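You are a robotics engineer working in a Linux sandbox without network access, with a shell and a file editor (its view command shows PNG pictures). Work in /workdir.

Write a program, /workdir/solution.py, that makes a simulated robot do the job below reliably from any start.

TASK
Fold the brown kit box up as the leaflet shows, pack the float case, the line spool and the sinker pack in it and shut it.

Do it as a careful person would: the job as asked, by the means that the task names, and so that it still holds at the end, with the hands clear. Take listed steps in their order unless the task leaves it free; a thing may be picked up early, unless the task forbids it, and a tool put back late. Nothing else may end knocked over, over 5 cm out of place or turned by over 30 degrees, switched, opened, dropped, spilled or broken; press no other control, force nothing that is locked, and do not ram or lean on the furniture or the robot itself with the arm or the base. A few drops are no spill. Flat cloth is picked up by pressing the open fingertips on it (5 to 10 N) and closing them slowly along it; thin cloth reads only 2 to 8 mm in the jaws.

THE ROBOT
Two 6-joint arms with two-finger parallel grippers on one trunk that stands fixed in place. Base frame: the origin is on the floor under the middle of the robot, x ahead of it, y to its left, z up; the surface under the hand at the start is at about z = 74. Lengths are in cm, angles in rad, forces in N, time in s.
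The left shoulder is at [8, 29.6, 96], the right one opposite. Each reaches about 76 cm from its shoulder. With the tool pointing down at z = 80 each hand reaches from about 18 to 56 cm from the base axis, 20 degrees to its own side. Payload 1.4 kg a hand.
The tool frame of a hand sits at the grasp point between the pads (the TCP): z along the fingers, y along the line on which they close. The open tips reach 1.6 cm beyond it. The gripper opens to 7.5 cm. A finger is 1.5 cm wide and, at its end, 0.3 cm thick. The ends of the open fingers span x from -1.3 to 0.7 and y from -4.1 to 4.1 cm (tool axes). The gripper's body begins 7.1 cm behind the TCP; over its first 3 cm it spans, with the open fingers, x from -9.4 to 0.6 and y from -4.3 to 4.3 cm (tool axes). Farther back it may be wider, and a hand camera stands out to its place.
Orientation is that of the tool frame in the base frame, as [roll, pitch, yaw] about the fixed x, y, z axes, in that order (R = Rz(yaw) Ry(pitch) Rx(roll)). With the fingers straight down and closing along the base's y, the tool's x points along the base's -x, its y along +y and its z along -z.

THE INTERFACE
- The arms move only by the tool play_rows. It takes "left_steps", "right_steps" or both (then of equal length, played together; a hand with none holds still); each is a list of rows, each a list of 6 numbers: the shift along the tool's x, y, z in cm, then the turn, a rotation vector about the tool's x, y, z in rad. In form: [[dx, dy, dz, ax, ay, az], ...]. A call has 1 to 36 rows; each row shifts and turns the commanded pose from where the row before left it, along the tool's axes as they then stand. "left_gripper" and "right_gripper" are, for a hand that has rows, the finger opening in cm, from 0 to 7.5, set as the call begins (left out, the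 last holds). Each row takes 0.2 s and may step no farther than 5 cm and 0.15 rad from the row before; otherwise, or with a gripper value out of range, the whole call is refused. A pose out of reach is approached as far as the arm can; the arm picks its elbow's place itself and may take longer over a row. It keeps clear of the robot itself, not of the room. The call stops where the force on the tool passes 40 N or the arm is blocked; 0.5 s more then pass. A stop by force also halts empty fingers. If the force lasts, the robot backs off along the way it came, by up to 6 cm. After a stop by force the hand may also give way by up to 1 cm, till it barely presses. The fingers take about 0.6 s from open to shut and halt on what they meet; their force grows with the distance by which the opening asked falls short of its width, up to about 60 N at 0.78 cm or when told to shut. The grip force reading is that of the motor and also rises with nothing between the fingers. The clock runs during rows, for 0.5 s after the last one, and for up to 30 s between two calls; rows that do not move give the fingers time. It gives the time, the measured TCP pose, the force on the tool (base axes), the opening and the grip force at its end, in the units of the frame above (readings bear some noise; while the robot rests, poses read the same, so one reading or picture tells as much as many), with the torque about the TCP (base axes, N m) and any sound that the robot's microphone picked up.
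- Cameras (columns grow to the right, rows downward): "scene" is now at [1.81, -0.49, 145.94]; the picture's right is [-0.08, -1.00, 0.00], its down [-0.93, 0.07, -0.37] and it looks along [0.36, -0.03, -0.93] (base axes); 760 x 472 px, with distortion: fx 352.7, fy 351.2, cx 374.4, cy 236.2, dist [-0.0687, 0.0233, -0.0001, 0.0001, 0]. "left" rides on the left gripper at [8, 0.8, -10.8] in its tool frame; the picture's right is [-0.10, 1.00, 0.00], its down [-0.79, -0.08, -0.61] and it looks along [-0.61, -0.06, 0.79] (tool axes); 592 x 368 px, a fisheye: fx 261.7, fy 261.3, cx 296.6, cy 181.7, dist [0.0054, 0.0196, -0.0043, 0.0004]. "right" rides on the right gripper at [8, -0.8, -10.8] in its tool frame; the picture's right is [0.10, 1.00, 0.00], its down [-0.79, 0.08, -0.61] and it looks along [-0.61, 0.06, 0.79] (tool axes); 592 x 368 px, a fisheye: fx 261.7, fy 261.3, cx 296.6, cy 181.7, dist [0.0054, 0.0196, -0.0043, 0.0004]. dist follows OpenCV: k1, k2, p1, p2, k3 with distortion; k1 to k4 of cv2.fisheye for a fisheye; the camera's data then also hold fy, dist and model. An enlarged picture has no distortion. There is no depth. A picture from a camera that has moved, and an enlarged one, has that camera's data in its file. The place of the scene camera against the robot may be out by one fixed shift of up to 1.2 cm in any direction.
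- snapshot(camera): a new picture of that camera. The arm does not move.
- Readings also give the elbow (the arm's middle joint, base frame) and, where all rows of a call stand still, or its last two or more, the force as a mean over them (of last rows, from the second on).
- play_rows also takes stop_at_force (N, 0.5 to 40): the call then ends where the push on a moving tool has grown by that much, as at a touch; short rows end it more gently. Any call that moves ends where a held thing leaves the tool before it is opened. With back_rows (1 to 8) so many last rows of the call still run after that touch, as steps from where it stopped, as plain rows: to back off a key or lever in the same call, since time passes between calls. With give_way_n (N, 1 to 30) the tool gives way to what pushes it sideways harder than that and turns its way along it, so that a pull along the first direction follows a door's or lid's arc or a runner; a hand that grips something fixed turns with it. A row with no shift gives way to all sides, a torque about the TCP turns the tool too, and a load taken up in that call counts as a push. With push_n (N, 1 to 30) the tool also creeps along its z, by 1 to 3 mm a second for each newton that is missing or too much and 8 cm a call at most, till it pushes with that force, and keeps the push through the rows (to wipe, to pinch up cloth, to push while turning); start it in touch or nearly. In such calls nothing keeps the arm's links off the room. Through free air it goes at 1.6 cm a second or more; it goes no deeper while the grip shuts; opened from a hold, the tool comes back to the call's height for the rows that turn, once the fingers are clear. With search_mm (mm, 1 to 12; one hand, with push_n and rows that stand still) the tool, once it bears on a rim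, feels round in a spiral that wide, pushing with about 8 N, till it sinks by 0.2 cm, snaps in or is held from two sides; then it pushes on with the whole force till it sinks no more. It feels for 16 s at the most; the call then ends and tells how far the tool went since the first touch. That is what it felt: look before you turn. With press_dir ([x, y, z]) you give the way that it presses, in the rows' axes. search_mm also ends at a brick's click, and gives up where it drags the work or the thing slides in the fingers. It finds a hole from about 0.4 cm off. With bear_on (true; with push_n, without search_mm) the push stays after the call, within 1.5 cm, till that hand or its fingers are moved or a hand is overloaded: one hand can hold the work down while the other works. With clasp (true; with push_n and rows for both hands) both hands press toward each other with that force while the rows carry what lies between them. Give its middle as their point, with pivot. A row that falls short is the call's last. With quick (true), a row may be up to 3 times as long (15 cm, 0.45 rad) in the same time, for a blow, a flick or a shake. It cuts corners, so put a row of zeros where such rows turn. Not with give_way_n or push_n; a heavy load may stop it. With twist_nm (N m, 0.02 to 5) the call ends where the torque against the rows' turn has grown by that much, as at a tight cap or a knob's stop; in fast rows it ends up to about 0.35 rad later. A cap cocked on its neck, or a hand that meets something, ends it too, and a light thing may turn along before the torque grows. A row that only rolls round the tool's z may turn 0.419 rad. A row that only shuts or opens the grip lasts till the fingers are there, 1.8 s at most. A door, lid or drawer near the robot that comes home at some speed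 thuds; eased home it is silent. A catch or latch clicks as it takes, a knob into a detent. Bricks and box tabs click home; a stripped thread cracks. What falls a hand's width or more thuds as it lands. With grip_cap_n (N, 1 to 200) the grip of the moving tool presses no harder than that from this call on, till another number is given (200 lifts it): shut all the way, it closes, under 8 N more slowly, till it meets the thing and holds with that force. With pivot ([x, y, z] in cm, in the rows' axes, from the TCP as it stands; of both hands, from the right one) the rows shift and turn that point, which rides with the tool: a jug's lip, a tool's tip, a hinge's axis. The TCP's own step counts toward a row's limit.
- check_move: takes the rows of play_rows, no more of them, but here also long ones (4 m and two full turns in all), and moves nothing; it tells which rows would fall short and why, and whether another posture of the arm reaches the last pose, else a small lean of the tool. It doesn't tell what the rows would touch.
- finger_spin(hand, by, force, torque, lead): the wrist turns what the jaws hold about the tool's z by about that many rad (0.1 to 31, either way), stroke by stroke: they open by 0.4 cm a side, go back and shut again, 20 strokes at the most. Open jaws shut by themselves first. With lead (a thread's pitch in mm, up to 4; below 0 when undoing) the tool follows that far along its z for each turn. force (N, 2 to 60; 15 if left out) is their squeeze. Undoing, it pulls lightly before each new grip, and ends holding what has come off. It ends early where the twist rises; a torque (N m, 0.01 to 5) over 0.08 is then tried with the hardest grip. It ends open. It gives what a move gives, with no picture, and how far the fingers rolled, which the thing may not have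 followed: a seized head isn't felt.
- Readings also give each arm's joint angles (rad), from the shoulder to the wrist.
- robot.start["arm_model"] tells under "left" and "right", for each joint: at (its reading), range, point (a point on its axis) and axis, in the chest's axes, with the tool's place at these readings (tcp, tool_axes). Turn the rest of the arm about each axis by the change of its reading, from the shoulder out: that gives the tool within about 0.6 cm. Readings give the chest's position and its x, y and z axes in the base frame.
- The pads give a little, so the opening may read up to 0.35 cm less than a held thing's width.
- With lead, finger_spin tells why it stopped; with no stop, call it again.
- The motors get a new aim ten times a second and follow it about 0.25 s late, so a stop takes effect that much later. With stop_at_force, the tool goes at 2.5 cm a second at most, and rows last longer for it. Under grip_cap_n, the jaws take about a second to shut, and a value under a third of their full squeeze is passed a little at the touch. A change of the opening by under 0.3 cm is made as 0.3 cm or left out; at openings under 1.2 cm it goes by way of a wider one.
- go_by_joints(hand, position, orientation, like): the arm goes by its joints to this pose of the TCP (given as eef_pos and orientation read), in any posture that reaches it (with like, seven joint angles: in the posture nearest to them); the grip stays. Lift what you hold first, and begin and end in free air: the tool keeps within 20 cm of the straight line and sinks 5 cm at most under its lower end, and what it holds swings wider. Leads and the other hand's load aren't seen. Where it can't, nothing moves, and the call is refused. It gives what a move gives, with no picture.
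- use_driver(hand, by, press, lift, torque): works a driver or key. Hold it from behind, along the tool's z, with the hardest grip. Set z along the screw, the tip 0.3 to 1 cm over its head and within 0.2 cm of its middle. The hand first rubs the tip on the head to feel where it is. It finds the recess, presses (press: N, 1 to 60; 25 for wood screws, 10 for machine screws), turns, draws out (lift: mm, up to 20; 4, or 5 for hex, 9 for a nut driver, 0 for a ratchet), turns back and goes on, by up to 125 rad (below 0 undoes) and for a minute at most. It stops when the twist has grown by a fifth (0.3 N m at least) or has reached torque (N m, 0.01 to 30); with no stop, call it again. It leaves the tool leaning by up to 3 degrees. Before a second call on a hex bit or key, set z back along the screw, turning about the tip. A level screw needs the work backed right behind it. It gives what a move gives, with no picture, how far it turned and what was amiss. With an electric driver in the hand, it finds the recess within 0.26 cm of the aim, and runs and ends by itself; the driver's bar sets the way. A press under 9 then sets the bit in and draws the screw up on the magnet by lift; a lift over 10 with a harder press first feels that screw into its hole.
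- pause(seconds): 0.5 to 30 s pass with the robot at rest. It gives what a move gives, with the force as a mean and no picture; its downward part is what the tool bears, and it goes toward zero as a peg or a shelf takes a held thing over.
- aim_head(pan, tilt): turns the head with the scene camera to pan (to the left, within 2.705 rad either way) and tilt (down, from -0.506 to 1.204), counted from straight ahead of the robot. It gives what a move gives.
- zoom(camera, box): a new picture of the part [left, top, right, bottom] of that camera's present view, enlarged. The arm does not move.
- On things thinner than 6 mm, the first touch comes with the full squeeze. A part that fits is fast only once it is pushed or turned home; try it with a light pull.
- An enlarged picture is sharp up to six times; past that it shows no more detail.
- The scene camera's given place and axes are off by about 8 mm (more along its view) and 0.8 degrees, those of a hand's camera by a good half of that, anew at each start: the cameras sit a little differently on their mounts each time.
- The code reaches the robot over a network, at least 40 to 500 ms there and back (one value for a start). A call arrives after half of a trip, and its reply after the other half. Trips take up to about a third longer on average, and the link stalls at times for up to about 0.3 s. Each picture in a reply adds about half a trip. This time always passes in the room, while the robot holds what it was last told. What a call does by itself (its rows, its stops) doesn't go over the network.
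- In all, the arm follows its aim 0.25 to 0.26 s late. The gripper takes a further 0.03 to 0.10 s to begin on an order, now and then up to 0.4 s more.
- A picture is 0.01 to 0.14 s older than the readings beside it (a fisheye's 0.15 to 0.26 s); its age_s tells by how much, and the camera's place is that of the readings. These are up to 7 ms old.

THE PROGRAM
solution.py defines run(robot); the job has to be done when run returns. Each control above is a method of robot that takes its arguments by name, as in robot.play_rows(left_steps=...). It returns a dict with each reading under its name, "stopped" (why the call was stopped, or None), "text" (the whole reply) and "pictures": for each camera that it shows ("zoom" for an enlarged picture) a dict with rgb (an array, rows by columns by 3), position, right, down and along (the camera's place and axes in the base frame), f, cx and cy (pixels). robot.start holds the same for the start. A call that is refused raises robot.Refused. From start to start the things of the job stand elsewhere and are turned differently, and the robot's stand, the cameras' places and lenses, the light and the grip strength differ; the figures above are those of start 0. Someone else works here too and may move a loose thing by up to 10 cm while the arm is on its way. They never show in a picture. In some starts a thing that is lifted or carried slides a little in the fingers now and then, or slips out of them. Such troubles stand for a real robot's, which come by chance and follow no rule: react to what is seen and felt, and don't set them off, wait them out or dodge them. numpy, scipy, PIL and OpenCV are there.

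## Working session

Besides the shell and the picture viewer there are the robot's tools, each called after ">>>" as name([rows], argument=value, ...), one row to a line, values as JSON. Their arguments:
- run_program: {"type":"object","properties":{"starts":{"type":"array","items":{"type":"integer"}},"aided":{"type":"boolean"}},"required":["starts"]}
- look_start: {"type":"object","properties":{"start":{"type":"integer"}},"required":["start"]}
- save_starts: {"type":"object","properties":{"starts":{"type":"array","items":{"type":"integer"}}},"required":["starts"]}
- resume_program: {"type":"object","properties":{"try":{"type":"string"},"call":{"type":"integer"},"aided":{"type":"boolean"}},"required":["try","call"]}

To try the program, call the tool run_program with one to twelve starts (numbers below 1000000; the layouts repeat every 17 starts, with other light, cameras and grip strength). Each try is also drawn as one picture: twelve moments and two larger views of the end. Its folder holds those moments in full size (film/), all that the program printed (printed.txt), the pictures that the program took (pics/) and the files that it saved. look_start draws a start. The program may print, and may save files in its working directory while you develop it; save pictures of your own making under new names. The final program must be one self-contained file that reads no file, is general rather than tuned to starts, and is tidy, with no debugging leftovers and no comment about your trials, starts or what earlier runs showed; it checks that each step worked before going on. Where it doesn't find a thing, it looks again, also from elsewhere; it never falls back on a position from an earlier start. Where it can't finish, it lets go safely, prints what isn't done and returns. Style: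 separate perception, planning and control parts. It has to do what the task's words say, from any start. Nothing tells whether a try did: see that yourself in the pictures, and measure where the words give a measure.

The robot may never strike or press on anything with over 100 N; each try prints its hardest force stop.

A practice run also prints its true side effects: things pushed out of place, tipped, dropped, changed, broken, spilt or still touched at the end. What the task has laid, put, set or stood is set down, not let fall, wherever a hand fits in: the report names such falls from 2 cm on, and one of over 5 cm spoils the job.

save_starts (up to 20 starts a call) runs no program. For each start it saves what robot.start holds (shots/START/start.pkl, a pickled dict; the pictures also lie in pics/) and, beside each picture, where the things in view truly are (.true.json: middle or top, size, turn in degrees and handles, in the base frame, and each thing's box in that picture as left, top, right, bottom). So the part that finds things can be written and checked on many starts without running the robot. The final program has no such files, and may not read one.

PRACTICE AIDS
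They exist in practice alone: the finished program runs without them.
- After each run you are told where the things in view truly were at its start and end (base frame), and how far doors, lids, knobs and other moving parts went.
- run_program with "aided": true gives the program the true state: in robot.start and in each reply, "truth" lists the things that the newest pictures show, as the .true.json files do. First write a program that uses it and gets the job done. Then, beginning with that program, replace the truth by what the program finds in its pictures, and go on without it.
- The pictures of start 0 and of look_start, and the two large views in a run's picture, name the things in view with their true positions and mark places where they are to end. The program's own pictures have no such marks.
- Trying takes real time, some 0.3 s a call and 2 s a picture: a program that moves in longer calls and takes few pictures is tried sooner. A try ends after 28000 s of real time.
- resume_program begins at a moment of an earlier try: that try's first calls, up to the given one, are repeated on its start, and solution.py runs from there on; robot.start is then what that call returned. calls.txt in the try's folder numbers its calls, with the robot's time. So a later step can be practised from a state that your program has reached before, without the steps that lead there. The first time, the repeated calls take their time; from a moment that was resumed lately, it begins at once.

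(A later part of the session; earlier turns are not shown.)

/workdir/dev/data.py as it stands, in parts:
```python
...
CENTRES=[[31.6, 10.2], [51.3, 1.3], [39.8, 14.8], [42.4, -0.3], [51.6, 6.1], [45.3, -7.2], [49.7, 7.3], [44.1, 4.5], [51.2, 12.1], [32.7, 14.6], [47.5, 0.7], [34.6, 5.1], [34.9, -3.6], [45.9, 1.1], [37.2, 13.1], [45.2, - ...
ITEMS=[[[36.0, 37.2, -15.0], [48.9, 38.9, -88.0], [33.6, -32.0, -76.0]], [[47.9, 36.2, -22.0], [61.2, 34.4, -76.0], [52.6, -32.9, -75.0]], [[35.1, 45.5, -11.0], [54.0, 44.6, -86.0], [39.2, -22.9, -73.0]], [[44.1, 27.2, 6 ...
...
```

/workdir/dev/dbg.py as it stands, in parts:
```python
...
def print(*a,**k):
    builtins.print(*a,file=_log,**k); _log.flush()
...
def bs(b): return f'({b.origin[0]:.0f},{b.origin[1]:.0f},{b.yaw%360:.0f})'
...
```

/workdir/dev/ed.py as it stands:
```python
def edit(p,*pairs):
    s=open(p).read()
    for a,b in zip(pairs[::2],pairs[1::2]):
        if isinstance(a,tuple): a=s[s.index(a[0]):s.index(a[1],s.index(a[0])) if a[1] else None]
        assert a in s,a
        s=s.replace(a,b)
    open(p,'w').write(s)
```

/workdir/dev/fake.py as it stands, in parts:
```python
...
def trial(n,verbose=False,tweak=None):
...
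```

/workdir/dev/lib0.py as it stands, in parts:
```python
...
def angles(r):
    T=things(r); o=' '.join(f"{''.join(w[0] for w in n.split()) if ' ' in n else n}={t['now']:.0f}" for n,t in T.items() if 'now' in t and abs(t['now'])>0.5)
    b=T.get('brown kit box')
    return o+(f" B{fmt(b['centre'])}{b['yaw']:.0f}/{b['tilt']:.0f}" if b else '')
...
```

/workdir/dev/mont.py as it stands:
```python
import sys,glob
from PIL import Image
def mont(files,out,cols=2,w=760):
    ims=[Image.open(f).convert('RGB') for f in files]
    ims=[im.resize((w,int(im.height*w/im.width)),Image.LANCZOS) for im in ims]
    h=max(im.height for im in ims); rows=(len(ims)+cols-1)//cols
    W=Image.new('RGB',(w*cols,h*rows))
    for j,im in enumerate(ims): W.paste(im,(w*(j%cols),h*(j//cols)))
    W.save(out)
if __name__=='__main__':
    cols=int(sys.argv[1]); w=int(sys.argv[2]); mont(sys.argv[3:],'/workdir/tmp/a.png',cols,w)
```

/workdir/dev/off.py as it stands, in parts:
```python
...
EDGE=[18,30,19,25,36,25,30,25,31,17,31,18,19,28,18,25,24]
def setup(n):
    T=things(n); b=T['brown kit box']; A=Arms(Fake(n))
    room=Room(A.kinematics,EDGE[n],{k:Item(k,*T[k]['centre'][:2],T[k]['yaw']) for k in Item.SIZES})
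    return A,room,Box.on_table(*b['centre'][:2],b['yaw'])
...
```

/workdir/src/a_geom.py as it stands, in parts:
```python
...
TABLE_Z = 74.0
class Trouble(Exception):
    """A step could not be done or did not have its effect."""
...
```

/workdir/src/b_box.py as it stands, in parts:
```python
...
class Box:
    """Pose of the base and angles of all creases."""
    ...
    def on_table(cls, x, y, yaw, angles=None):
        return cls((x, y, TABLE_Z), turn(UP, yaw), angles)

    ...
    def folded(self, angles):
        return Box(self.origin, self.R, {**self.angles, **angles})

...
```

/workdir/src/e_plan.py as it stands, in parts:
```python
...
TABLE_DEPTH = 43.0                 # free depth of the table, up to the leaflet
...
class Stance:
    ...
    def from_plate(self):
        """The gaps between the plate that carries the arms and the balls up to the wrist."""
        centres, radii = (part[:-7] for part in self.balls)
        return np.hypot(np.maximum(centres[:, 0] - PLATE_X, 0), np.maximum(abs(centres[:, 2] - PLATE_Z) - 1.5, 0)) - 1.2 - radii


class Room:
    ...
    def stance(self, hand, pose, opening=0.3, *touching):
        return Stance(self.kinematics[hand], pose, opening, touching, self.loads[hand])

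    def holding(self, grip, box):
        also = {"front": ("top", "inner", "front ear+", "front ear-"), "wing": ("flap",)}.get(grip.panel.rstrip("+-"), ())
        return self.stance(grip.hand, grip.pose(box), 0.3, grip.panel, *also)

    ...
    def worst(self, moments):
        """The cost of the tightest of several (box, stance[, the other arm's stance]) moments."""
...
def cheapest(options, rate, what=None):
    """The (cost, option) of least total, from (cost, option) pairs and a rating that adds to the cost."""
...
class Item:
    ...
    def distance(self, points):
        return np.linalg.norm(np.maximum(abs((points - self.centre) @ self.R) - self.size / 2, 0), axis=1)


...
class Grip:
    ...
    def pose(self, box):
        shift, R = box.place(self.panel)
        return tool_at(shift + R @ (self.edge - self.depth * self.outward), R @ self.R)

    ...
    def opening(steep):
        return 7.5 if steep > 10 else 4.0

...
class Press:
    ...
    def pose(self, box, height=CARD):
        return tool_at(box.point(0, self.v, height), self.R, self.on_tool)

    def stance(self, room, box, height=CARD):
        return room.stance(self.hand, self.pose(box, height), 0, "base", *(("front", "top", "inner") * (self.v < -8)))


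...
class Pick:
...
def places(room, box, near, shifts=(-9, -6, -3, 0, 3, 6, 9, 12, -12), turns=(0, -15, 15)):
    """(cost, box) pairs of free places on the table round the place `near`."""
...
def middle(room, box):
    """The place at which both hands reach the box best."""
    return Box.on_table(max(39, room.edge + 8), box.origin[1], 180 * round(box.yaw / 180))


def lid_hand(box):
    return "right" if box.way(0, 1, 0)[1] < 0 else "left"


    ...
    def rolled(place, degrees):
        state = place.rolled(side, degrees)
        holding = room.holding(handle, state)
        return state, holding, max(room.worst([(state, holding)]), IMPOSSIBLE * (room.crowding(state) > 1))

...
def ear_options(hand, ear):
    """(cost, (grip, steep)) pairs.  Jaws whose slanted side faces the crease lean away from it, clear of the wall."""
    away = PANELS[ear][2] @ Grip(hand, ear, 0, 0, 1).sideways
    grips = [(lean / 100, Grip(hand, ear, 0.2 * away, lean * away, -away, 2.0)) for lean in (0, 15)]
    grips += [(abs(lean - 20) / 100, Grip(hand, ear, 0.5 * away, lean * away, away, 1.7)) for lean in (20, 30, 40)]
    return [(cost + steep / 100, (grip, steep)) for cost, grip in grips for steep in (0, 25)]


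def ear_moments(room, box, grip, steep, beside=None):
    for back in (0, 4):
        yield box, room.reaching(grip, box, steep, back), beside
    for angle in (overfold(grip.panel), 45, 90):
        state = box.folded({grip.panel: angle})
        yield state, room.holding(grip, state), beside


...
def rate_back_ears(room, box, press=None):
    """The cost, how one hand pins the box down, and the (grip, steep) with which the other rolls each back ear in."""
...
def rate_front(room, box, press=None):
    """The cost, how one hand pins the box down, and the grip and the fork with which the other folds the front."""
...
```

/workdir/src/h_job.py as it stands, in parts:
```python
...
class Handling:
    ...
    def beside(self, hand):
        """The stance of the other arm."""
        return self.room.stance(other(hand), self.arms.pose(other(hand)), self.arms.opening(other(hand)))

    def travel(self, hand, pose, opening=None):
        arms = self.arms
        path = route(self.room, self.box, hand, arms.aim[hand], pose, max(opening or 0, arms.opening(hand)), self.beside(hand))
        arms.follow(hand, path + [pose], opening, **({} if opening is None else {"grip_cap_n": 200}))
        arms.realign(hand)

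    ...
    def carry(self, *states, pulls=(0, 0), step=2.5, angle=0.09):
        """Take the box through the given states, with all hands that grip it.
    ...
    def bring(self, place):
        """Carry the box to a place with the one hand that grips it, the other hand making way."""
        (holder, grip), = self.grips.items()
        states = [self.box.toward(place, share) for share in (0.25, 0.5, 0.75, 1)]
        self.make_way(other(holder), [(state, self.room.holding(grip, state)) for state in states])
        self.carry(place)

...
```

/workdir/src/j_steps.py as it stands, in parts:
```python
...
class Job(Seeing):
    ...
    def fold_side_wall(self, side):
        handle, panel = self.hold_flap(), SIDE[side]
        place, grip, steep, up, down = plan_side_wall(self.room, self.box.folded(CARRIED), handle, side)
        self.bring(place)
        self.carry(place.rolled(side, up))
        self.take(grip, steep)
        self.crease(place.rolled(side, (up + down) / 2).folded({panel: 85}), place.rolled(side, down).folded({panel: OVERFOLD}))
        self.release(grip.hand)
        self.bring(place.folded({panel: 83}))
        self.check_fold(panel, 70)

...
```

```bash
cd /workdir; cat dev/dbg.py dev/b.sh dev/fake.py dev/off.py dev/start0.py; cut -c1-300 dev/data.py | head -40; cat dev/x12.py
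```

```text
# ---- development only
import builtins, pickle
np.set_printoptions(precision=2, suppress=True, linewidth=200)
_log=open('log.txt','w')
def print(*a,**k):
    builtins.print(*a,file=_log,**k); _log.flush()
def fmt(v,n=1): return '['+' '.join(f'{x:.{n}f}' for x in v)+']'
TRUE={'right side':'side+','left side':'side-','right front ear':'front ear+','left front ear':'front ear-','right back ear':'back ear+','left back ear':'back ear-',
 'front wall':'front','wall top':'top','inner wall':'inner','back wall':'back','lid':'lid','lid flap':'flap','right lid wing':'wing+','left lid wing':'wing-'}
ABBR={'side+':'s+','side-':'s-','front ear+':'fe+','front ear-':'fe-','back ear+':'be+','back ear-':'be-','front':'F','top':'T','inner':'I','back':'B','lid':'L','flap':'fl','wing+':'w+','wing-':'w-'}
class Truth:
    def __init__(s): s.box=Box.on_table(0,0,0); s.tilt=0; s.items={}; s.shown={}
    def take(s,r):
        for t in r.get('truth',[]):
            n=t['name'].replace('brown kit box ','')
            if n in TRUE: s.box.angles[TRUE[n]]=t['now']
            elif n=='brown kit box': s.box=Box.on_table(*t['centre'][:2],t['yaw'],s.box.angles); s.tilt=t['tilt']; s.z=t['centre'][2]
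            else: s.items[n]=t
        P=[];Q=[]; flat=Box((0,0,0),np.eye(3),s.box.angles)
        for t in r.get('truth',[]):
            n=t['name'].replace('brown kit box ','')
            if n in TRUE and PANELS[TRUE[n]][0] in ('base','side+','side-'):
                P.append(flat.on_panel(TRUE[n],*PANELS[TRUE[n]][1])); Q.append(t['pivot'])
            elif n=='brown kit box': P.append(vec(0,0,.15)); Q.append(t['centre'])
        if len(P)>3:
            P=np.array(P);Q=np.array(Q,float); R=Rotation.align_vectors(Q-Q.mean(0),P-P.mean(0))[0].as_matrix()
            o=Q.mean(0)-R@P.mean(0)
            s.box=Box(o,R,s.box.angles) if s.tilt>0.7 or o[2]>74.15 else Box.on_table(*o[:2],Box(o,R).yaw,s.box.angles)
        else: s.box=Box(s.box.origin,s.box.R,s.box.angles)
        seen={TRUE.get(t['name'].replace('brown kit box ','')):t for t in r.get('truth',[])}
        piv={k:seen[k]['pivot'] for k in ('lid','flap','wing+','wing-') if k in seen}
        hid=[k for k in ('back','lid') if k not in seen]
        if piv and hid:
            def f(x):
                b=s.box.folded(dict(zip(hid,x)))
                return np.r_[np.concatenate([(s.box.R.T@(b.on_panel(k,*PANELS[k][1])-p))[1:] for k,p in piv.items() if k in('lid','flap')]+[[]]),(x-x0)/300]
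            x0=np.array([s.box.angles[k] for k in hid]); s.box=s.box.folded(dict(zip(hid,least_squares(f,x0).x)))
    def text(s,full=False):
        o=' '.join(f'{ABBR[k]}={v:.0f}' for k,v in s.box.angles.items() if (full and abs(v)>0.5) or abs(v-s.shown.get(k,0))>0.9)
        s.shown.update({k:v for k,v in s.box.angles.items() if abs(v-s.shown.get(k,0))>0.9})
        b=f' B{fmt(s.box.origin[:2])}{s.box.yaw%360:.0f}'+(f'/{s.tilt:.0f}' if s.tilt else '')
        if b!=s.shown.get('b') or full: o+=b
        s.shown['b']=b; return o
truth=Truth()
class Spy:
    """wraps the robot: logs each call"""
    def __init__(s,robot):
        s.r=robot; s.start=dict(robot.start); s.Refused=robot.Refused; s.n=0; s.quiet=False; truth.take(s.start)
        if 'arm_model' not in s.start: s.start.update({k:START0[k] for k in ('arm_model','chest axes','chest position')})
    def __getattr__(s,name):
        def call(**k):
            if name!='play_rows': save_state(s.J)
            r=getattr(s.r,name)(**k); s.n+=1; truth.take(r)
            if name=='play_rows' and not s.quiet:
                o=f"#{s.n} {r['clock']:.0f}s"
                for h in HANDS:
                    if h+'_steps' in k:
                        s.A.reply=r; p,R=s.A.pose(h); b=truth.box
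                        o+=f" {h[0]}{fmt(b.local(p+1.6*R[:,2]))} F{fmt(-b.R.T@r[h+'_ft_force'],0)} w{r[h+'_gripper_width']:.1f}/{r[h+'_finger_force']:.0f}"
                ex=[l[:90] for l in r['text'].split('\n') if 'out of reach' not in l and not l.startswith(('stopped','left_','right_','chest','head','clock','left joints','right joints','stops so','truth'))]
                print(o,truth.text(),*ex)
            if s.quiet and 'heard' in r['text']: print('   ',s.n,*[l for l in r['text'].split('\n') if 'heard' in l])
            bad=[l for l in r['text'].split('\n') if 'out of reach' in l or l.startswith('stopped')]
            if bad: print('   !!',s.n,*[l[:110] for l in bad],*[fmt(r[h+'_ft_force'],0) for h in HANDS])
            return r
        return call
def bs(b): return f'({b.origin[0]:.0f},{b.origin[1]:.0f},{b.yaw%360:.0f})'
def peek(J,part=None):
    c=J.eyes.picture('scene'); u,v=project(c,J.box.point(0,5,3) if part is None else part)
    J.eyes.picture('scene',[int(u-130),int(v-80),int(u+130),int(v+80)])
def aided_look(J,hand='scene',*a,**k):
    c=J.eyes.picture(hand); t=truth.box
    pickle.dump((hand,c,(J.box.origin,J.box.R,J.box.angles),(t.origin,t.R,dict(t.angles)),J.arms.robot.n),open(f'look{J.arms.robot.n:03d}.pkl','wb'))
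    J.box=Box(t.origin,t.R,t.angles)
SAVED={}
def plain(o):
    if isinstance(o,Box): return ('Box',o.origin,o.R,dict(o.angles))
    if isinstance(o,(Grip,Item)): return (type(o).__name__,dict(o.__dict__))
    if isinstance(o,dict): return {k:plain(v) for k,v in o.items()}
    return o
def unplain(o):
    if isinstance(o,dict): return {k:unplain(v) for k,v in o.items()}
    if isinstance(o,tuple) and isinstance(o[0],str):
        if o[0]=='Box': return Box(*o[1:])
        g=object.__new__(globals()[o[0]]); g.__dict__.update(o[1]); return g
    return o
def save_state(J):
    A=J.arms
    SAVED[A.robot.n]=pickle.dumps(plain(dict(aim=A.aim,sent=A.sent,heading=A.heading,box=J.box,grips=J.grips,angles=truth.box.angles,
        cal={h:A.calibration[h].errors for h in HANDS},items=J.room.items if J.room else None,edge=J.room.edge if J.room else None,
        scene=J.eyes.scene_error,extra=getattr(J,'memory',None))))
_play=Arms.play
def play(A,*a,**k):
    save_state(A.robot.J); return _play(A,*a,**k)
Arms.play=play
def prepare(robot,n=None):
    global JOB
    J=JOB=Job(Spy(robot)); A=J.arms; A.robot.A=A; A.robot.J=J; Job.look=aided_look
    if STATE:
        S=unplain(pickle.loads(STATE[1])); A.robot.n=STATE[0]
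        A.recalibrate({h:Calibration(A.kinematics[h],S['cal'][h]) for h in HANDS})
        A.aim,A.sent,A.heading,J.box=S['aim'],S['sent'],S['heading'],S['box']; J.grips.update(S['grips'])
        J.room=Room(A.kinematics,S['edge'],S['items']); J.eyes.scene_error=S['scene']
        if S['extra'] is not None: J.memory=S['extra']
        truth.box.angles.update(S['angles']); truth.take(robot.start)
        return J
    if n is None:
        n=int(np.argmin([np.linalg.norm(truth.box.origin[:2]-np.array(c)) for c in CENTRES]))
    J.room=Room(A.kinematics,EDGE[n],{k:Item(k,*v) for k,v in zip(Item.SIZES,ITEMS[n])})
    for k,t in truth.items.items():
        if k in Item.SIZES and t['centre'][2]<75: J.room.items[k]=Item(k,*t['centre'][:2],t['yaw'])
    J.box=Box(truth.box.origin,truth.box.R,truth.box.angles); J.n=n
    if n in CALS: A.recalibrate({h:Calibration(A.kinematics[h],np.array(x)) for h,x in zip(HANDS,CALS[n])})
    return J
_calibrate=calibrate
def calibrate(kin,sightings,box): return _calibrate(kin,sightings,box,(0.01,0.01,1e-4))
def run(robot):
    try: job(robot)
    except Exception:
        import traceback; print(*[l.strip()[:110] for l in traceback.format_exc().split('\n')[-40:] if l.startswith('  File') or not l.startswith(' ')][-7:],sep='\n')
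    save_state(JOB); print('END',JOB.arms.robot.n,truth.text(True)); pickle.dump(SAVED,open('states.pkl','wb'))
#!/bin/bash
# b.sh experiment [run call]
cd /workdir
python3 - "$2" "$3" > tmp/state.py <<'P'
import sys,pickle,glob
if sys.argv[1]:
    d=glob.glob('runs/'+sys.argv[1]+'*')[0]; n=int(sys.argv[2])
    print('STATE =',repr((n,pickle.load(open(d+'/states.pkl','rb'))[n])))
else: print('STATE = None')
P
cat src/[a-z]_*.py dev/start0.py dev/data.py tmp/state.py dev/dbg.py "$1" > solution.py; python3 -c "import ast;ast.parse(open('solution.py').read())"
# runs the whole job on a perfect robot with a perfect belief: checks planning and routes
exec(open('/workdir/dev/off.py').read())
class Robot:
    def __init__(s,n):
        s.start=dict(start(n)); s.state={k:v for k,v in s.start.items()}; s.t=0; s.calls=0
        s.K={h:Kinematics(s.start,h) for h in HANDS}
        s.pose={h:(np.array(s.start[h+'_eef_pos']),Rotation.from_euler('xyz',s.start[h+'_orientation']).as_matrix()) for h in HANDS}
        s.width=0.2
    def reply(s): s.calls+=1; return {**s.state,'stopped':None,'text':'click click','clock':s.t}
    def pause(s,seconds): s.t+=seconds; return s.reply()
    def play_rows(s,**k):
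        for h in HANDS:
            if h+'_steps' in k:
                p,R=s.pose[h]
                for r in k[h+'_steps']:
                    p,R=p+R@r[:3],R@rot(r[3:]); q,room=s.K[h].solve((p,R))
                    if room<-0.02: s.notes.add(f'limit {h[0]}{s.J.now}')
                s.pose[h]=p,R; n=len(k[h+'_steps'])
                s.state[h+'_eef_pos']=p; s.state[h+'_orientation']=Rotation.from_matrix(R).as_euler('xyz'); s.state[h+'_joint angles']=np.insert(q,2,0)
                if h+'_gripper' in k: s.state[h+'_gripper_width']=max(k[h+'_gripper'],s.width)
        s.t+=0.2*n+0.8; return s.reply()
def trial(n,verbose=False,tweak=None):
    R=Robot(n); R.notes=set(); J=R.J=Job(R); _,J.room,J.box=setup(n); J.now='park'
    if tweak: tweak(J)
    J.look=lambda *a,**k:None; J.look_at_item=lambda *a,**k:None; J.check_item=lambda *a:None; J.check_fold=lambda *a:None
    out=[]; t0=time.time()
    try:
        for h in HANDS: J.park(h)
        for what,step in J.steps()[1:]:
            J.now=what; t=time.time()
            try: step()
            except Trouble as e:
                if 'does not come up' not in str(e): raise
            out.append(f'{bs(J.box)}'+(f'{time.time()-t:.0f}s' if time.time()-t>4 else ''))
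        res='ok'
    except Trouble as e:
        res=f'FAIL {J.now}: {e} {bs(J.box)}'
        if verbose: raise
    print(n,res,f'cpu {time.time()-t0:.0f} robot {R.t:.0f}',*sorted(R.notes),*(out if verbose else []),flush=True)
    return J
if __name__=='__main__':
    for n in map(int,sys.argv[1:]): trial(n,len(sys.argv)==2)
# offline import of the library
import glob,pickle,sys,json,time
src=''.join(open(f).read() for f in sorted(glob.glob('/workdir/src/[a-z]_*.py')))
exec(src)
np.set_printoptions(precision=2, suppress=True, linewidth=200)
def start(n): return pickle.load(open(f'/workdir/shots/{n}/start.pkl','rb'))
class Fake:
    def __init__(s,n): s.start=start(n)
def things(n): return {t['name']:t for f in glob.glob(f'/workdir/shots/{n}/pics/*.true.json') for t in json.load(open(f))['things']}
EDGE=[18,30,19,25,36,25,30,25,31,17,31,18,19,28,18,25,24]
def setup(n):
    T=things(n); b=T['brown kit box']; A=Arms(Fake(n))
    room=Room(A.kinematics,EDGE[n],{k:Item(k,*T[k]['centre'][:2],T[k]['yaw']) for k in Item.SIZES})
    return A,room,Box.on_table(*b['centre'][:2],b['yaw'])
def bs(b): return f'({b.origin[0]:.0f},{b.origin[1]:.0f},{b.yaw%360:.0f})'
def plain(o): return o
def unplain(o):
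    if isinstance(o,dict): return {k:unplain(v) for k,v in o.items()}
    if isinstance(o,tuple) and isinstance(o[0],str):
        if o[0]=='Box': return Box(*o[1:])
        g=object.__new__(globals()[o[0]]); g.__dict__.update(o[1]); return g
    return o
def state(run,call,n):
    S=unplain(pickle.loads(pickle.load(open(glob.glob(f'/workdir/runs/{run}*')[0]+'/states.pkl','rb'))[call]))
    A=Arms(Fake(n)); A.recalibrate({h:Calibration(A.kinematics[h],S['cal'][h]) for h in HANDS})
    return A,Room(A.kinematics,S['edge'],S['items']),S
START0={'arm_model': {'left': {'at': [-0.60982, 0.08604, 0.0, 1.61199, 1.43431, 1.58528, -0.60737], 'range': [[-2.58309, 3.01942], [-1.53589, 2.05949], [0.0, 0.0], [0.03491, 3.05433], [-1.53589, 1.53589], [0.03491, 3.10669], [-2.05949, 2.05949]], 'point': [[6.0, 30.0, -4.09], [7.64, 31.14, 0.0], [7.64, 31.14, 0.0], [9.5, 32.44, 26.3], [30.05, 46.8, 29.14], [33.34, 49.1, 21.78], [30.1, 46.9, 18.21]], 'axis': [[0.0, 0.0, -1.0], [-0.5727, 0.8198, 0.0], [0.0, 0.0, 0.0], [-0.5727, 0.8198, 0.0], [-0.5727, 0.8198, 0.0], [0.8197, 0.5727, 0.0092], [0.0008, -0.0172, 0.9999]], 'slides': [False, False, False, False, False, False, False], 'tcp': [25.69, 47.11, 5.12], 'tool_axes': [[-1.0, -0.0025, 0.0007], [-0.0025, 0.9999, 0.0172], [-0.0008, 0.0172, -0.9999]]}, 'right': {'at': [0.59394, 0.366, 0.0, 1.49837, 1.26938, 1.57743, 0.59184], 'range': [[-2.58309, 3.01942], [-1.53589, 2.05949], [0.0, 0.0], [0.03491, 3.05433], [-1.53589, 1.53589], [0.03491, 3.10669], [-2.05949, 2.05949]], 'point': [[6.0, -30.0, -4.09], [7.66, -28.88, 0.0], [7.66, -28.88, 0.0], [15.49, -23.59, 24.65], [36.36, -9.49, 23.31], [39.68, -7.25, 15.94], [36.45, -9.47, 12.38]], 'axis': [[0.0, 0.0, 1.0], [-0.5597, 0.8287, 0.0], [0.0, 0.0, 0.0], [-0.5597, 0.8287, 0.0], [-0.5597, 0.8287, 0.0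], [-0.8287, -0.5596, -0.0079], [0.0102, -0.0011, -0.9999]], 'slides': [False, False, False, False, False, False, False], 'tcp': [32.18, -9.49, -0.77], 'tool_axes': [[-0.9999, -0.0021, -0.0102], [-0.0021, 1.0, -0.0011], [0.0102, -0.0011, -0.9999]]}}, 'chest axes': [[1.0, 0.0004, 0.0], [-0.0004, 1.0, 0.0], [0.0, 0.0, 1.0]], 'chest position': [-0.01, 0.01, 96.0]}
EDGE=[18, 30, 19, 25, 36, 25, 30, 25, 31, 17, 31, 18, 19, 28, 18, 25, 24]
CENTRES=[[31.6, 10.2], [51.3, 1.3], [39.8, 14.8], [42.4, -0.3], [51.6, 6.1], [45.3, -7.2], [49.7, 7.3], [44.1, 4.5], [51.2, 12.1], [32.7, 14.6], [47.5, 0.7], [34.6, 5.1], [34.9, -3.6], [45.9, 1.1], [37.2, 13.1], [45.2, -8.1], [45.5, 18.1]]
ITEMS=[[[36.0, 37.2, -15.0], [48.9, 38.9, -88.0], [33.6, -32.0, -76.0]], [[47.9, 36.2, -22.0], [61.2, 34.4, -76.0], [52.6, -32.9, -75.0]], [[35.1, 45.5, -11.0], [54.0, 44.6, -86.0], [39.2, -22.9, -73.0]], [[44.1, 27.2, 6.0], [57.7, 24.4, -103.0], [47.7, -41.4, -96.0]], [[54.2, 30.9, -3.0], [65.9, 33
CALS={}
CALS[3]=[[-0.0006, 0.0102, 0.001, -0.0047, 0.0137, -0.0355, -0.24, -0.2584, 0.424, -0.0019, -0.0067, 0.0012], [-0.0067, 0.0043, -0.0061, 0.0091, -0.0072, -0.0722, -0.085, 0.5135, 0.2292, 0.0012, -0.0091, -0.0017]]
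def job(robot):
    J=prepare(robot); A=J.arms; R=A.robot
    def mark(s): print('==',s,R.n,f"{A.reply['clock']:.0f}s",truth.text(True))
    J.look()
    J.shut(); mark('shut')
    for h in HANDS: J.park(h)
    peek(J)
```

```bash
cd /workdir; export OMP_NUM_THREADS=1 OPENBLAS_NUM_THREADS=1; (python3 dev/fake.py 0 1 2 4 5 6 7 8 > tmp/f1.txt 2>&1 & python3 dev/fake.py 9 10 11 12 13 14 15 16 > tmp/f2.txt 2>&1; wait); cat tmp/f1.txt tmp/f2.txt
```

```text
0 FAIL fold side wall +1: no free way for the left hand (42,10,180) cpu 2 robot 45
1 ok cpu 14 robot 540
2 FAIL set the box down: no way to set the box down (39,15,180) cpu 6 robot 167
4 FAIL shut the lid: no free way for the right hand (44,3,180) cpu 13 robot 495
5 FAIL shut the lid: no free way for the right hand (39,-1,180) cpu 22 robot 497
6 ok cpu 13 robot 547
7 FAIL shut the lid: no free way for the right hand (39,-2,180) cpu 18 robot 487
8 ok cpu 12 robot 551
9 FAIL set the box down: no way to set the box down (39,12,180) cpu 5 robot 170
10 FAIL fold side wall +1: no free way for the left hand (51,1,165) cpu 3 robot 47
11 FAIL shut the lid: no free way for the right hand (39,-1,180) cpu 18 robot 485
12 ok cpu 20 robot 554
13 ok cpu 16 robot 549
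14 FAIL fold side wall +1: no way to lift the lid (37,13,149) cpu 1 robot 5
15 FAIL fold side wall +1: no free way for the right hand (35,-4,345) cpu 2 robot 50
16 FAIL set the box down: no way to set the box down (39,15,180) cpu 6 robot 172
```

View /workdir/start0/pics/000_scene.png

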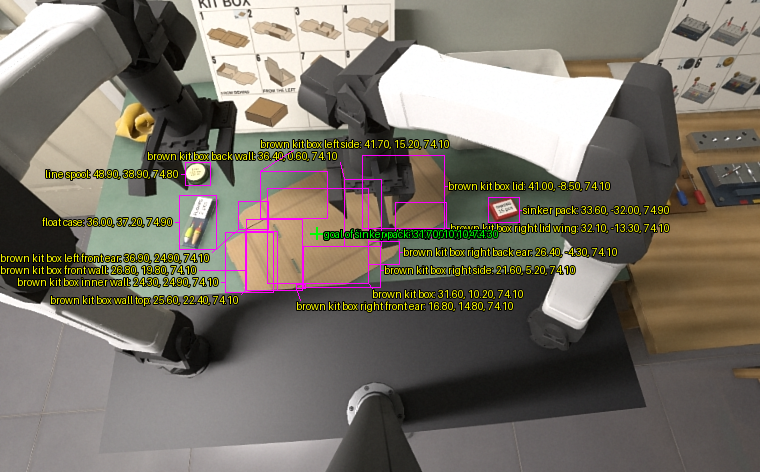

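```bash
cd /workdir; export OMP_NUM_THREADS=1 OPENBLAS_NUM_THREADS=1; cat > dev/t22.py <<'E'
src_=open('/workdir/dev/fake.py').read().split("if __name__")[0]; exec(src_)
def why(room,box,st,beside):
    centres,radii=st.balls; near=centres[:-7]; r=radii[:-7]
    o={'room':st.room,'plate':st.from_plate().min(),'table':(near[:,2]-TABLE_Z-r).min(),'boxF':(box.distance(near[:18])-r[:18]).min(),'boxH':(box.distance(near[18:])-r[18:]).min(),
       'leaf':(room.edge+TABLE_DEPTH+np.maximum(near[:,2]-TABLE_Z,0)/5-near[:,0]-r).min(),'items':min([(i.distance(near)-r).min() for i in room.items.values()]+[99])}
    if beside is not None:
        c,q=beside.balls; o['arm']=(np.linalg.norm(centres[:,None]-c,axis=2)-radii[:,None]-q).min()
    return ' '.join(f'{k}={v:.2f}' for k,v in o.items())
_route=route
def route(room,box,hand,a,b,opening,beside):
    try: return _route(room,box,hand,a,b,opening,beside)
    except Trouble:
        print('  opening',opening,{k:round(v) for k,v in box.angles.items() if abs(v)>1})
        for n,p in (('a',a),('b',b)):
            st=room.stance(hand,p,opening); print('  ',n,p[0],p[1][:,2],st.joints,why(room,box,st,beside))
        print('   other',beside.pose[0])
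        raise
if __name__=='__main__':
  for n in map(int,sys.argv[1:]): trial(n)
E
(python3 dev/t22.py 0 10 15 4 > tmp/f1.txt 2>&1 & python3 dev/t22.py 5 7 > tmp/f2.txt 2>&1; wait); cat tmp/f1.txt tmp/f2.txt
```

```text
  opening 7.5 {'lid': 20, 'flap': 32}
   a [27.5  11.77 77.44] [-0.17  0.02 -0.99] [ 0.8   0.46  2.15  0.67  1.47 -1.56] room=0.50 plate=1.68 table=1.33 boxF=0.10 boxH=2.46 leaf=26.79 items=18.94 arm=27.08
   b [28.77 10.15 84.61] [ 0.48 -0.26 -0.84] [ 0.95 -0.02  2.54  0.09  1.82 -0.76] room=0.51 plate=2.67 table=7.23 boxF=2.86 boxH=6.87 leaf=30.15 items=21.25 arm=27.25
   other [ 44.2  -19.64  85.77]
0 FAIL fold side wall +1: no free way for the left hand (42,10,180) cpu 2 robot 45
  opening 7.5 {'lid': 20, 'flap': 32}
   a [41.65  3.22 78.77] [-0.23  0.06 -0.97] [ 0.7   1.06  0.99  1.31  1.47 -1.66] room=0.23 plate=16.49 table=2.37 boxF=0.18 boxH=5.20 leaf=25.18 items=18.01 arm=21.67
   b [37.44  4.28 84.3 ] [ 0.53 -0.41 -0.74] [ 0.55  0.26  2.49 -0.34  1.5   1.79] room=0.27 plate=9.38 table=6.47 boxF=2.89 boxH=5.60 leaf=34.99 items=17.24 arm=30.44
   other [ 45.73 -28.84  85.49]
10 FAIL fold side wall +1: no free way for the left hand (51,1,165) cpu 2 robot 47
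  opening 7.5 {'lid': 20, 'flap': 32}
   a [33.73 -8.87 81.93] [-0.06 -0.16 -0.99] [0.58 0.59 1.71 0.98 1.67 1.37] room=0.56 plate=9.09 table=5.74 boxF=-0.48 boxH=-0.70 leaf=27.69 items=19.82 arm=26.01
   b [43.18 -6.17 96.69] [ 0.07  0.25 -0.97] [ 0.57  0.64  1.01  1.29  1.4  -0.72] room=0.24 plate=21.97 table=21.13 boxF=2.86 boxH=6.87 leaf=24.64 items=29.76 arm=26.93
   other [37.2  26.41 89.79]
15 FAIL fold side wall +1: no free way for the right hand (35,-4,345) cpu 2 robot 50
  opening 5.2 {'front': 90, 'top': 80, 'inner': 100, 'back': 35, 'lid': 16, 'flap': 66, 'side+': 89, 'wing+': 91, 'front ear+': 90, 'back ear+': 92, 'side-': 89, 'wing-': 91, 'front ear-': 90, 'back ear-': 92}
   a [40.5   5.59 83.93] [ 0.    0.26 -0.97] [ 0.8   0.93  1.02  1.01  1.39 -0.75] room=0.52 plate=18.10 table=8.37 boxF=3.06 boxH=6.64 leaf=37.00 items=99.00 arm=28.46
   b [ 44.05 -15.39  78.88] [-0.    0.91 -0.42] [-0.01  0.99  1.56  0.61  0.44 -0.03] room=0.40 plate=16.22 table=1.43 boxF=0.06 boxH=3.09 leaf=26.61 items=99.00 arm=52.77
   other [ 23.6   41.93 100.39]
4 FAIL shut the lid: no free way for the right hand (44,3,180) cpu 11 robot 495
  opening 5.2 {'front': 90, 'top': 80, 'inner': 100, 'back': 35, 'lid': 16, 'flap': 66, 'side+': 89, 'wing+': 91, 'front ear+': 90, 'back ear+': 92, 'side-': 89, 'wing-': 91, 'front ear-': 90, 'back ear-': 92}
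   a [35.5   1.29 83.93] [ 0.    0.26 -0.97] [ 0.81  0.64  1.52  0.79  1.39 -0.74] room=0.75 plate=13.10 table=8.37 boxF=3.06 boxH=6.64 leaf=31.00 items=99.00 arm=29.93
   b [ 39.05 -19.69  78.88] [ 0.    0.91 -0.42] [-0.13  0.92  1.74  0.74  0.45 -0.29] room=0.42 plate=11.28 table=1.43 boxF=0.06 boxH=3.09 leaf=20.61 items=99.00 arm=53.57
   other [ 23.98  41.95 100.28]
5 FAIL shut the lid: no free way for the right hand (39,-1,180) cpu 19 robot 497
  opening 5.2 {'front': 90, 'top': 80, 'inner': 100, 'back': 35, 'lid': 16, 'flap': 66, 'side+': 89, 'wing+': 91, 'front ear+': 90, 'back ear+': 92, 'side-': 89, 'wing-': 91, 'front ear-': 90, 'back ear-': 92}
   a [35.5   0.99 83.93] [ 0.    0.26 -0.97] [ 0.81  0.64  1.53  0.78  1.39 -0.74] room=0.75 plate=13.10 table=8.37 boxF=3.06 boxH=6.64 leaf=31.00 items=99.00 arm=30.16
   b [ 39.05 -19.99  78.88] [ 0.    0.91 -0.42] [-0.13  0.92  1.73  0.76  0.46 -0.31] room=0.42 plate=11.28 table=1.43 boxF=0.06 boxH=3.09 leaf=20.61 items=99.00 arm=53.65
   other [23.9  42.11 99.91]
7 FAIL shut the lid: no free way for the right hand (39,-2,180) cpu 16 robot 487
```

```bash
cd /workdir; export OMP_NUM_THREADS=1 OPENBLAS_NUM_THREADS=1; python3 - <<'E'
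exec(open('dev/ed.py').read())
edit('src/j_steps.py','        self.carry(place.rolled(side, up))','        self.bring(place.rolled(side, up))')
edit('src/h_job.py','pose, max(opening or 0, arms.opening(hand)), self.beside(hand))','pose, arms.opening(hand) if opening is None else opening, self.beside(hand))')
E
cat > dev/t23.py <<'E'
exec(open('/workdir/dev/t22.py').read().split("if __name__")[0])
def dbg(room,box,handle):
    print(handle, {k:round(v) for k,v in box.angles.items() if abs(v)>1}, {k:i.centre for k,i in room.items.items()})
    for cost,place in sorted(places(room, box, middle(room, box), (-6, -3, 0, 3, 6), (0, -15, 15, -30, 30)),key=lambda p:p[0])[:25]:
        b=place.folded({"lid": 13, "flap": 20}); hand=lid_hand(b)
        e=[cheapest(ear_options(hand, ear), lambda option: room.worst(ear_moments(room, b, *option, None)))[0] for ear in ('back ear+','back ear-')]
        print(bs(place),round(cost,2),round(room.worst([(place, room.holding(handle, place))]),2),np.round(e,2),round(rate_back_ears(room,b)[0],2),round(rate_front(room, place.folded({"back ear+": 90, "back ear-": 90}))[0],2))
    raise Trouble('x')
plan_rest_place=dbg
trial(int(sys.argv[1]))
E
python3 dev/t23.py 2
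```

```text
Traceback (most recent call last):
  File "/workdir/dev/t23.py", line 1, in <module>
    exec(open('/workdir/dev/t22.py').read().split("if __name__")[0])
    ~~~~^^^^^^^^^^^^^^^^^^^^^^^^^^^^^^^^^^^^^^^^^^^^^^^^^^^^^^^^^^^^
  File "<string>", line 1
    src_=open('/workdir/dev/fake.py').read().split("
                                                   ^
SyntaxError: unterminated string literal (detected at line 1)
```

```bash
cd /workdir; export OMP_NUM_THREADS=1 OPENBLAS_NUM_THREADS=1; sed -i '1s/.*/exec(open("\/workdir\/dev\/t22.py").read().rsplit("if __name__",1)[0])/' dev/t23.py; python3 dev/t23.py 2
```

```text
right flap along 0 lean 0 facing 1 {'lid': 4, 'flap': 44, 'side+': 83, 'front ear+': 84, 'side-': 83, 'front ear-': 84} {'float case': array([35.1, 45.5, 74.9]), 'line spool': array([54.  , 44.6 , 74.85]), 'sinker pack': array([ 39.2, -22.9,  74.9])}
(39,15,180) 0.0 0.0 [1.8 9. ] 9.0 0.9
(36,15,180) 0.1 0.0 [9. 9.] 9.0 0.9
(39,18,180) 0.1 0.0 [9. 9.] 9.0 1.0
(42,15,180) 0.1 0.0 [0.89 9.  ] 9.0 0.9
(36,18,180) 0.14 0.0 [9. 9.] 9.0 0.93
(42,18,180) 0.14 0.0 [9. 9.] 9.0 1.14
(39,15,165) 0.15 0.38 [9. 9.] 9.0 1.37
(39,15,195) 0.15 0.0 [0.63 9.  ] 9.0 0.6
(33,15,180) 0.2 0.0 [9. 9.] 9.0 0.89
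(45,15,180) 0.2 0.0 [9. 9.] 9.0 0.9
(33,18,180) 0.22 0.0 [9. 9.] 9.0 1.61
(45,18,180) 0.22 0.0 [9. 9.] 9.0 0.9
(36,15,165) 0.25 9.0 [9. 9.] 9.0 1.27
(36,15,195) 0.25 0.0 [0.63 9.  ] 9.0 1.25
(39,18,165) 0.25 0.38 [9. 9.] 9.0 1.55
(39,18,195) 0.25 0.0 [0.63 9.  ] 9.0 0.64
(42,15,165) 0.25 0.0 [9. 9.] 9.0 1.37
(36,18,165) 0.29 9.0 [9. 9.] 9.0 1.52
(36,18,195) 0.29 0.0 [0.63 9.  ] 9.0 2.35
(42,18,165) 0.29 0.0 [9. 9.] 9.0 1.37
(39,15,150) 0.3 9.0 [9. 9.] 9.0 9.0
(33,15,165) 0.35 9.0 [9. 9.] 9.0 1.45
(33,15,195) 0.35 0.0 [1.39 9.  ] 9.0 2.57
(45,15,165) 0.35 0.0 [9. 9.] 9.0 1.37
(33,18,165) 0.37 9.0 [9. 9.] 9.0 1.45
2 FAIL set the box down: x (39,15,180) cpu 6 robot 169
```

```bash
cd /workdir; export OMP_NUM_THREADS=1 OPENBLAS_NUM_THREADS=1; cat > dev/t24.py <<'E'
exec(open('/workdir/dev/off.py').read())
A,room,box=setup(2); room.items={}; room.edge=19
ang={'lid': 13, 'flap': 20, 'side+': 83, 'front ear+': 84, 'side-': 83, 'front ear-': 84}
for yaw in map(int,sys.argv[1:]):
    print('yaw',yaw)
    for x in (34,38,42,46,50):
        row=[]
        for y in (-6,-2,2,6,10,14,18):
            b=Box.on_table(x,y,yaw,ang)
            c=rate_back_ears(room,b)[0]
            row.append('  - ' if c>=9 else f'{c:4.1f}')
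        print(x,*row,flush=True)
E
(python3 dev/t24.py 150 165 180 > tmp/f1.txt 2>&1 & python3 dev/t24.py 195 210 225 > tmp/f2.txt 2>&1; wait); cat tmp/f1.txt tmp/f2.txt; python3 - <<'E'
exec(open('/workdir/dev/data.py').read())
for n in range(17): print(n,EDGE[n],CENTRES[n],[i[:2] for i in ITEMS[n]])
E
```

```text
yaw 150
Traceback (most recent call last):
  File "/workdir/dev/t24.py", line 10, in <module>
    c=rate_back_ears(room,b)[0]
      ~~~~~~~~~~~~~~^^^^^^^^
  File "<string>", line 1015, in rate_back_ears
KeyError: 'back ear+'
yaw 195
Traceback (most recent call last):
  File "/workdir/dev/t24.py", line 10, in <module>
    c=rate_back_ears(room,b)[0]
      ~~~~~~~~~~~~~~^^^^^^^^
  File "<string>", line 1015, in rate_back_ears
KeyError: 'back ear+'
0 18 [31.6, 10.2] [[36.0, 37.2], [48.9, 38.9], [33.6, -32.0]]
1 30 [51.3, 1.3] [[47.9, 36.2], [61.2, 34.4], [52.6, -32.9]]
2 19 [39.8, 14.8] [[35.1, 45.5], [54.0, 44.6], [39.2, -22.9]]
3 25 [42.4, -0.3] [[44.1, 27.2], [57.7, 24.4], [47.7, -41.4]]
4 36 [51.6, 6.1] [[54.2, 30.9], [65.9, 33.4], [55.4, -36.6]]
5 25 [45.3, -7.2] [[43.6, 26.4], [55.2, 28.2], [43.3, -42.4]]
6 30 [49.7, 7.3] [[46.3, 35.5], [60.4, 37.1], [48.4, -32.1]]
7 25 [44.1, 4.5] [[43.7, 31.5], [58.1, 31.3], [47.6, -36.5]]
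8 31 [51.2, 12.1] [[49.0, 35.9], [61.7, 38.6], [51.8, -31.8]]
9 17 [32.7, 14.6] [[34.5, 40.1], [46.9, 42.6], [35.2, -26.9]]
10 31 [47.5, 0.7] [[49.1, 27.5], [61.5, 27.2], [50.1, -42.3]]
11 18 [34.6, 5.1] [[31.6, 30.4], [46.6, 30.8], [34.4, -36.3]]
12 19 [34.9, -3.6] [[29.1, 26.4], [47.8, 24.2], [33.8, -42.4]]
13 28 [45.9, 1.1] [[41.4, 36.8], [54.8, 35.1], [47.2, -31.4]]
14 18 [37.2, 13.1] [[28.5, 46.6], [48.3, 46.6], [35.5, -22.8]]
15 25 [45.2, -8.1] [[40.7, 35.2], [57.0, 37.2], [45.0, -32.9]]
16 24 [45.5, 18.1] [[43.2, 42.5], [58.7, 41.5], [42.7, -27.9]]
```

```bash
cd /workdir; export OMP_NUM_THREADS=1 OPENBLAS_NUM_THREADS=1; sed -i 's/b=Box.on_table(x,y,yaw,ang)/b=Box.on_table(x,y,yaw).folded(ang)/' dev/t24.py
(python3 dev/t24.py 150 165 180 > tmp/f1.txt 2>&1 & python3 dev/t24.py 195 210 225 > tmp/f2.txt 2>&1; wait); cat tmp/f1.txt tmp/f2.txt
```

```text
yaw 150
34   -    -    -    -    -    -    - 
38   -    -    -    -    -    -    - 
42   -    -    -    -    -    -    - 
46   -    -    -    -    -    -    - 
50   -    -    -    -    -    -    - 
yaw 165
34   -    -    -    -    -    -    - 
38  1.1  1.5  3.9   -    -    -    - 
42  1.1  1.4   -    -    -    -    - 
46   -    -    -    -    -    -    - 
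50   -    -    -    -    -    -    - 
yaw 180
34  1.1  1.1  1.1  1.5   -    -    - 
38  0.8  1.0  1.5   -    -    -    - 
42  0.8   -    -    -    -    -    - 
46   -    -    -    -    -    -    - 
50   -    -    -    -    -    -    - 
yaw 195
34  0.9  0.9  0.9   -    -    -    - 
38  0.9  0.9   -    -    -    -    - 
42  1.1   -    -    -    -    -    - 
46   -    -    -    -    -    -    - 
50   -    -    -    -    -    -    - 
yaw 210
34  1.4  1.4  1.4   -    -    -    - 
38  1.1  1.1  2.0   -    -    -    - 
42   -    -    -    -    -    -    - 
46   -    -    -    -    -    -    - 
50   -    -    -    -    -    -    - 
yaw 225
34  2.1  2.1  1.9   -    -    -    - 
38   -    -    -    -    -    -    - 
42   -    -    -    -    -    -    - 
46   -    -    -    -    -    -    - 
50   -    -    -    -    -    -    - 
```

```bash
cd /workdir; cat dev/t10.py; cat dev/t11.py; ls shots | head -30; ls shots/2/pics; python3 dev/mont.py 2 760 shots/2/pics/000_scene.png shots/14/pics/000_scene.png shots/16/pics/000_scene.png shots/4/pics/000_scene.png
```

```text
exec(open('/workdir/dev/off.py').read())
import json
ims=[]
for n in range(17):
    s=start(n); c=s['pictures']['scene']
    X,Y=np.meshgrid(np.arange(85,0,-1/3),np.arange(70,-70,-1/3),indexing='ij')
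    uv=project(c,np.stack([X,Y,0*X+74],-1)).astype(np.float32)
    im=cv2.remap(c['rgb'],uv[...,0],uv[...,1],cv2.INTER_LINEAR)[...,::-1].copy()
    px=lambda x,y:(int((70-y)*3),int((85-x)*3))
    b=Box.on_table(39,-1,180)
    for name,(t,R) in b.placements().items():
        o=PANELS[name][3]; P=t+np.c_[o,0*o[:,0]]@R.T
        cv2.polylines(im,[np.array([px(*p[:2]) for p in P])],True,(255,255,0),1)
    T={t['name']:t for f in glob.glob(f'shots/{n}/pics/*.true.json') for t in json.load(open(f))['things']}
    for k in ('float case','line spool','sinker pack'):
        if k in T: cv2.circle(im,px(*T[k]['centre'][:2]),4,(0,0,255),-1)
    cv2.putText(im,str(n),(5,20),0,0.7,(0,255,255),2)
    ims.append(im)
    print(n,{k[:5]:np.round(T[k]['centre'][:2]+[T[k]['yaw']]).astype(int).tolist() for k in ('float case','line spool','sinker pack','kit box leaflet') if k in T})
ims+= [ims[0]*0]*3
cv2.imwrite('tmp/a.png',np.vstack([np.hstack(ims[i:i+4]) for i in range(0,20,4)]))
print({k:(v if k!='rgb' else v.shape) for k,v in c.items()})
exec(open('/workdir/dev/off.py').read())
# table edge per start, from the rectified picture
for n in range(17):
    s=start(n); c=s['pictures']['scene']; T=things(n)
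    X,Y=np.meshgrid(np.arange(5,50,.25),np.arange(-50,50,.5),indexing='ij')
    uv=project(c,np.stack([X,Y,0*X+74],-1)).astype(np.float32)
    im=cv2.remap(c['rgb'],uv[...,0],uv[...,1],cv2.INTER_LINEAR).astype(float)
    g=((im[...,1]-im[...,0])>0.04*im.sum(2))&(im[...,1]>im[...,2]-3)
    first=np.array([X[np.argmax(g[:,j]),0] for j in range(g.shape[1]) if g[:,j].any()])
    b=T['brown kit box']; B=Box.on_table(*b['centre'][:2],b['yaw'])
    print(n,np.percentile(first,[10,30]),'mid',B.point(0,7,0)[:2])
0
1
10
11
12
13
14
15
16
2
3
4
5
6
7
8
9
000_left.json
000_left.png
000_left.true.json
000_right.json
000_right.png
000_right.true.json
000_scene.json
000_scene.png
000_scene.true.json
```

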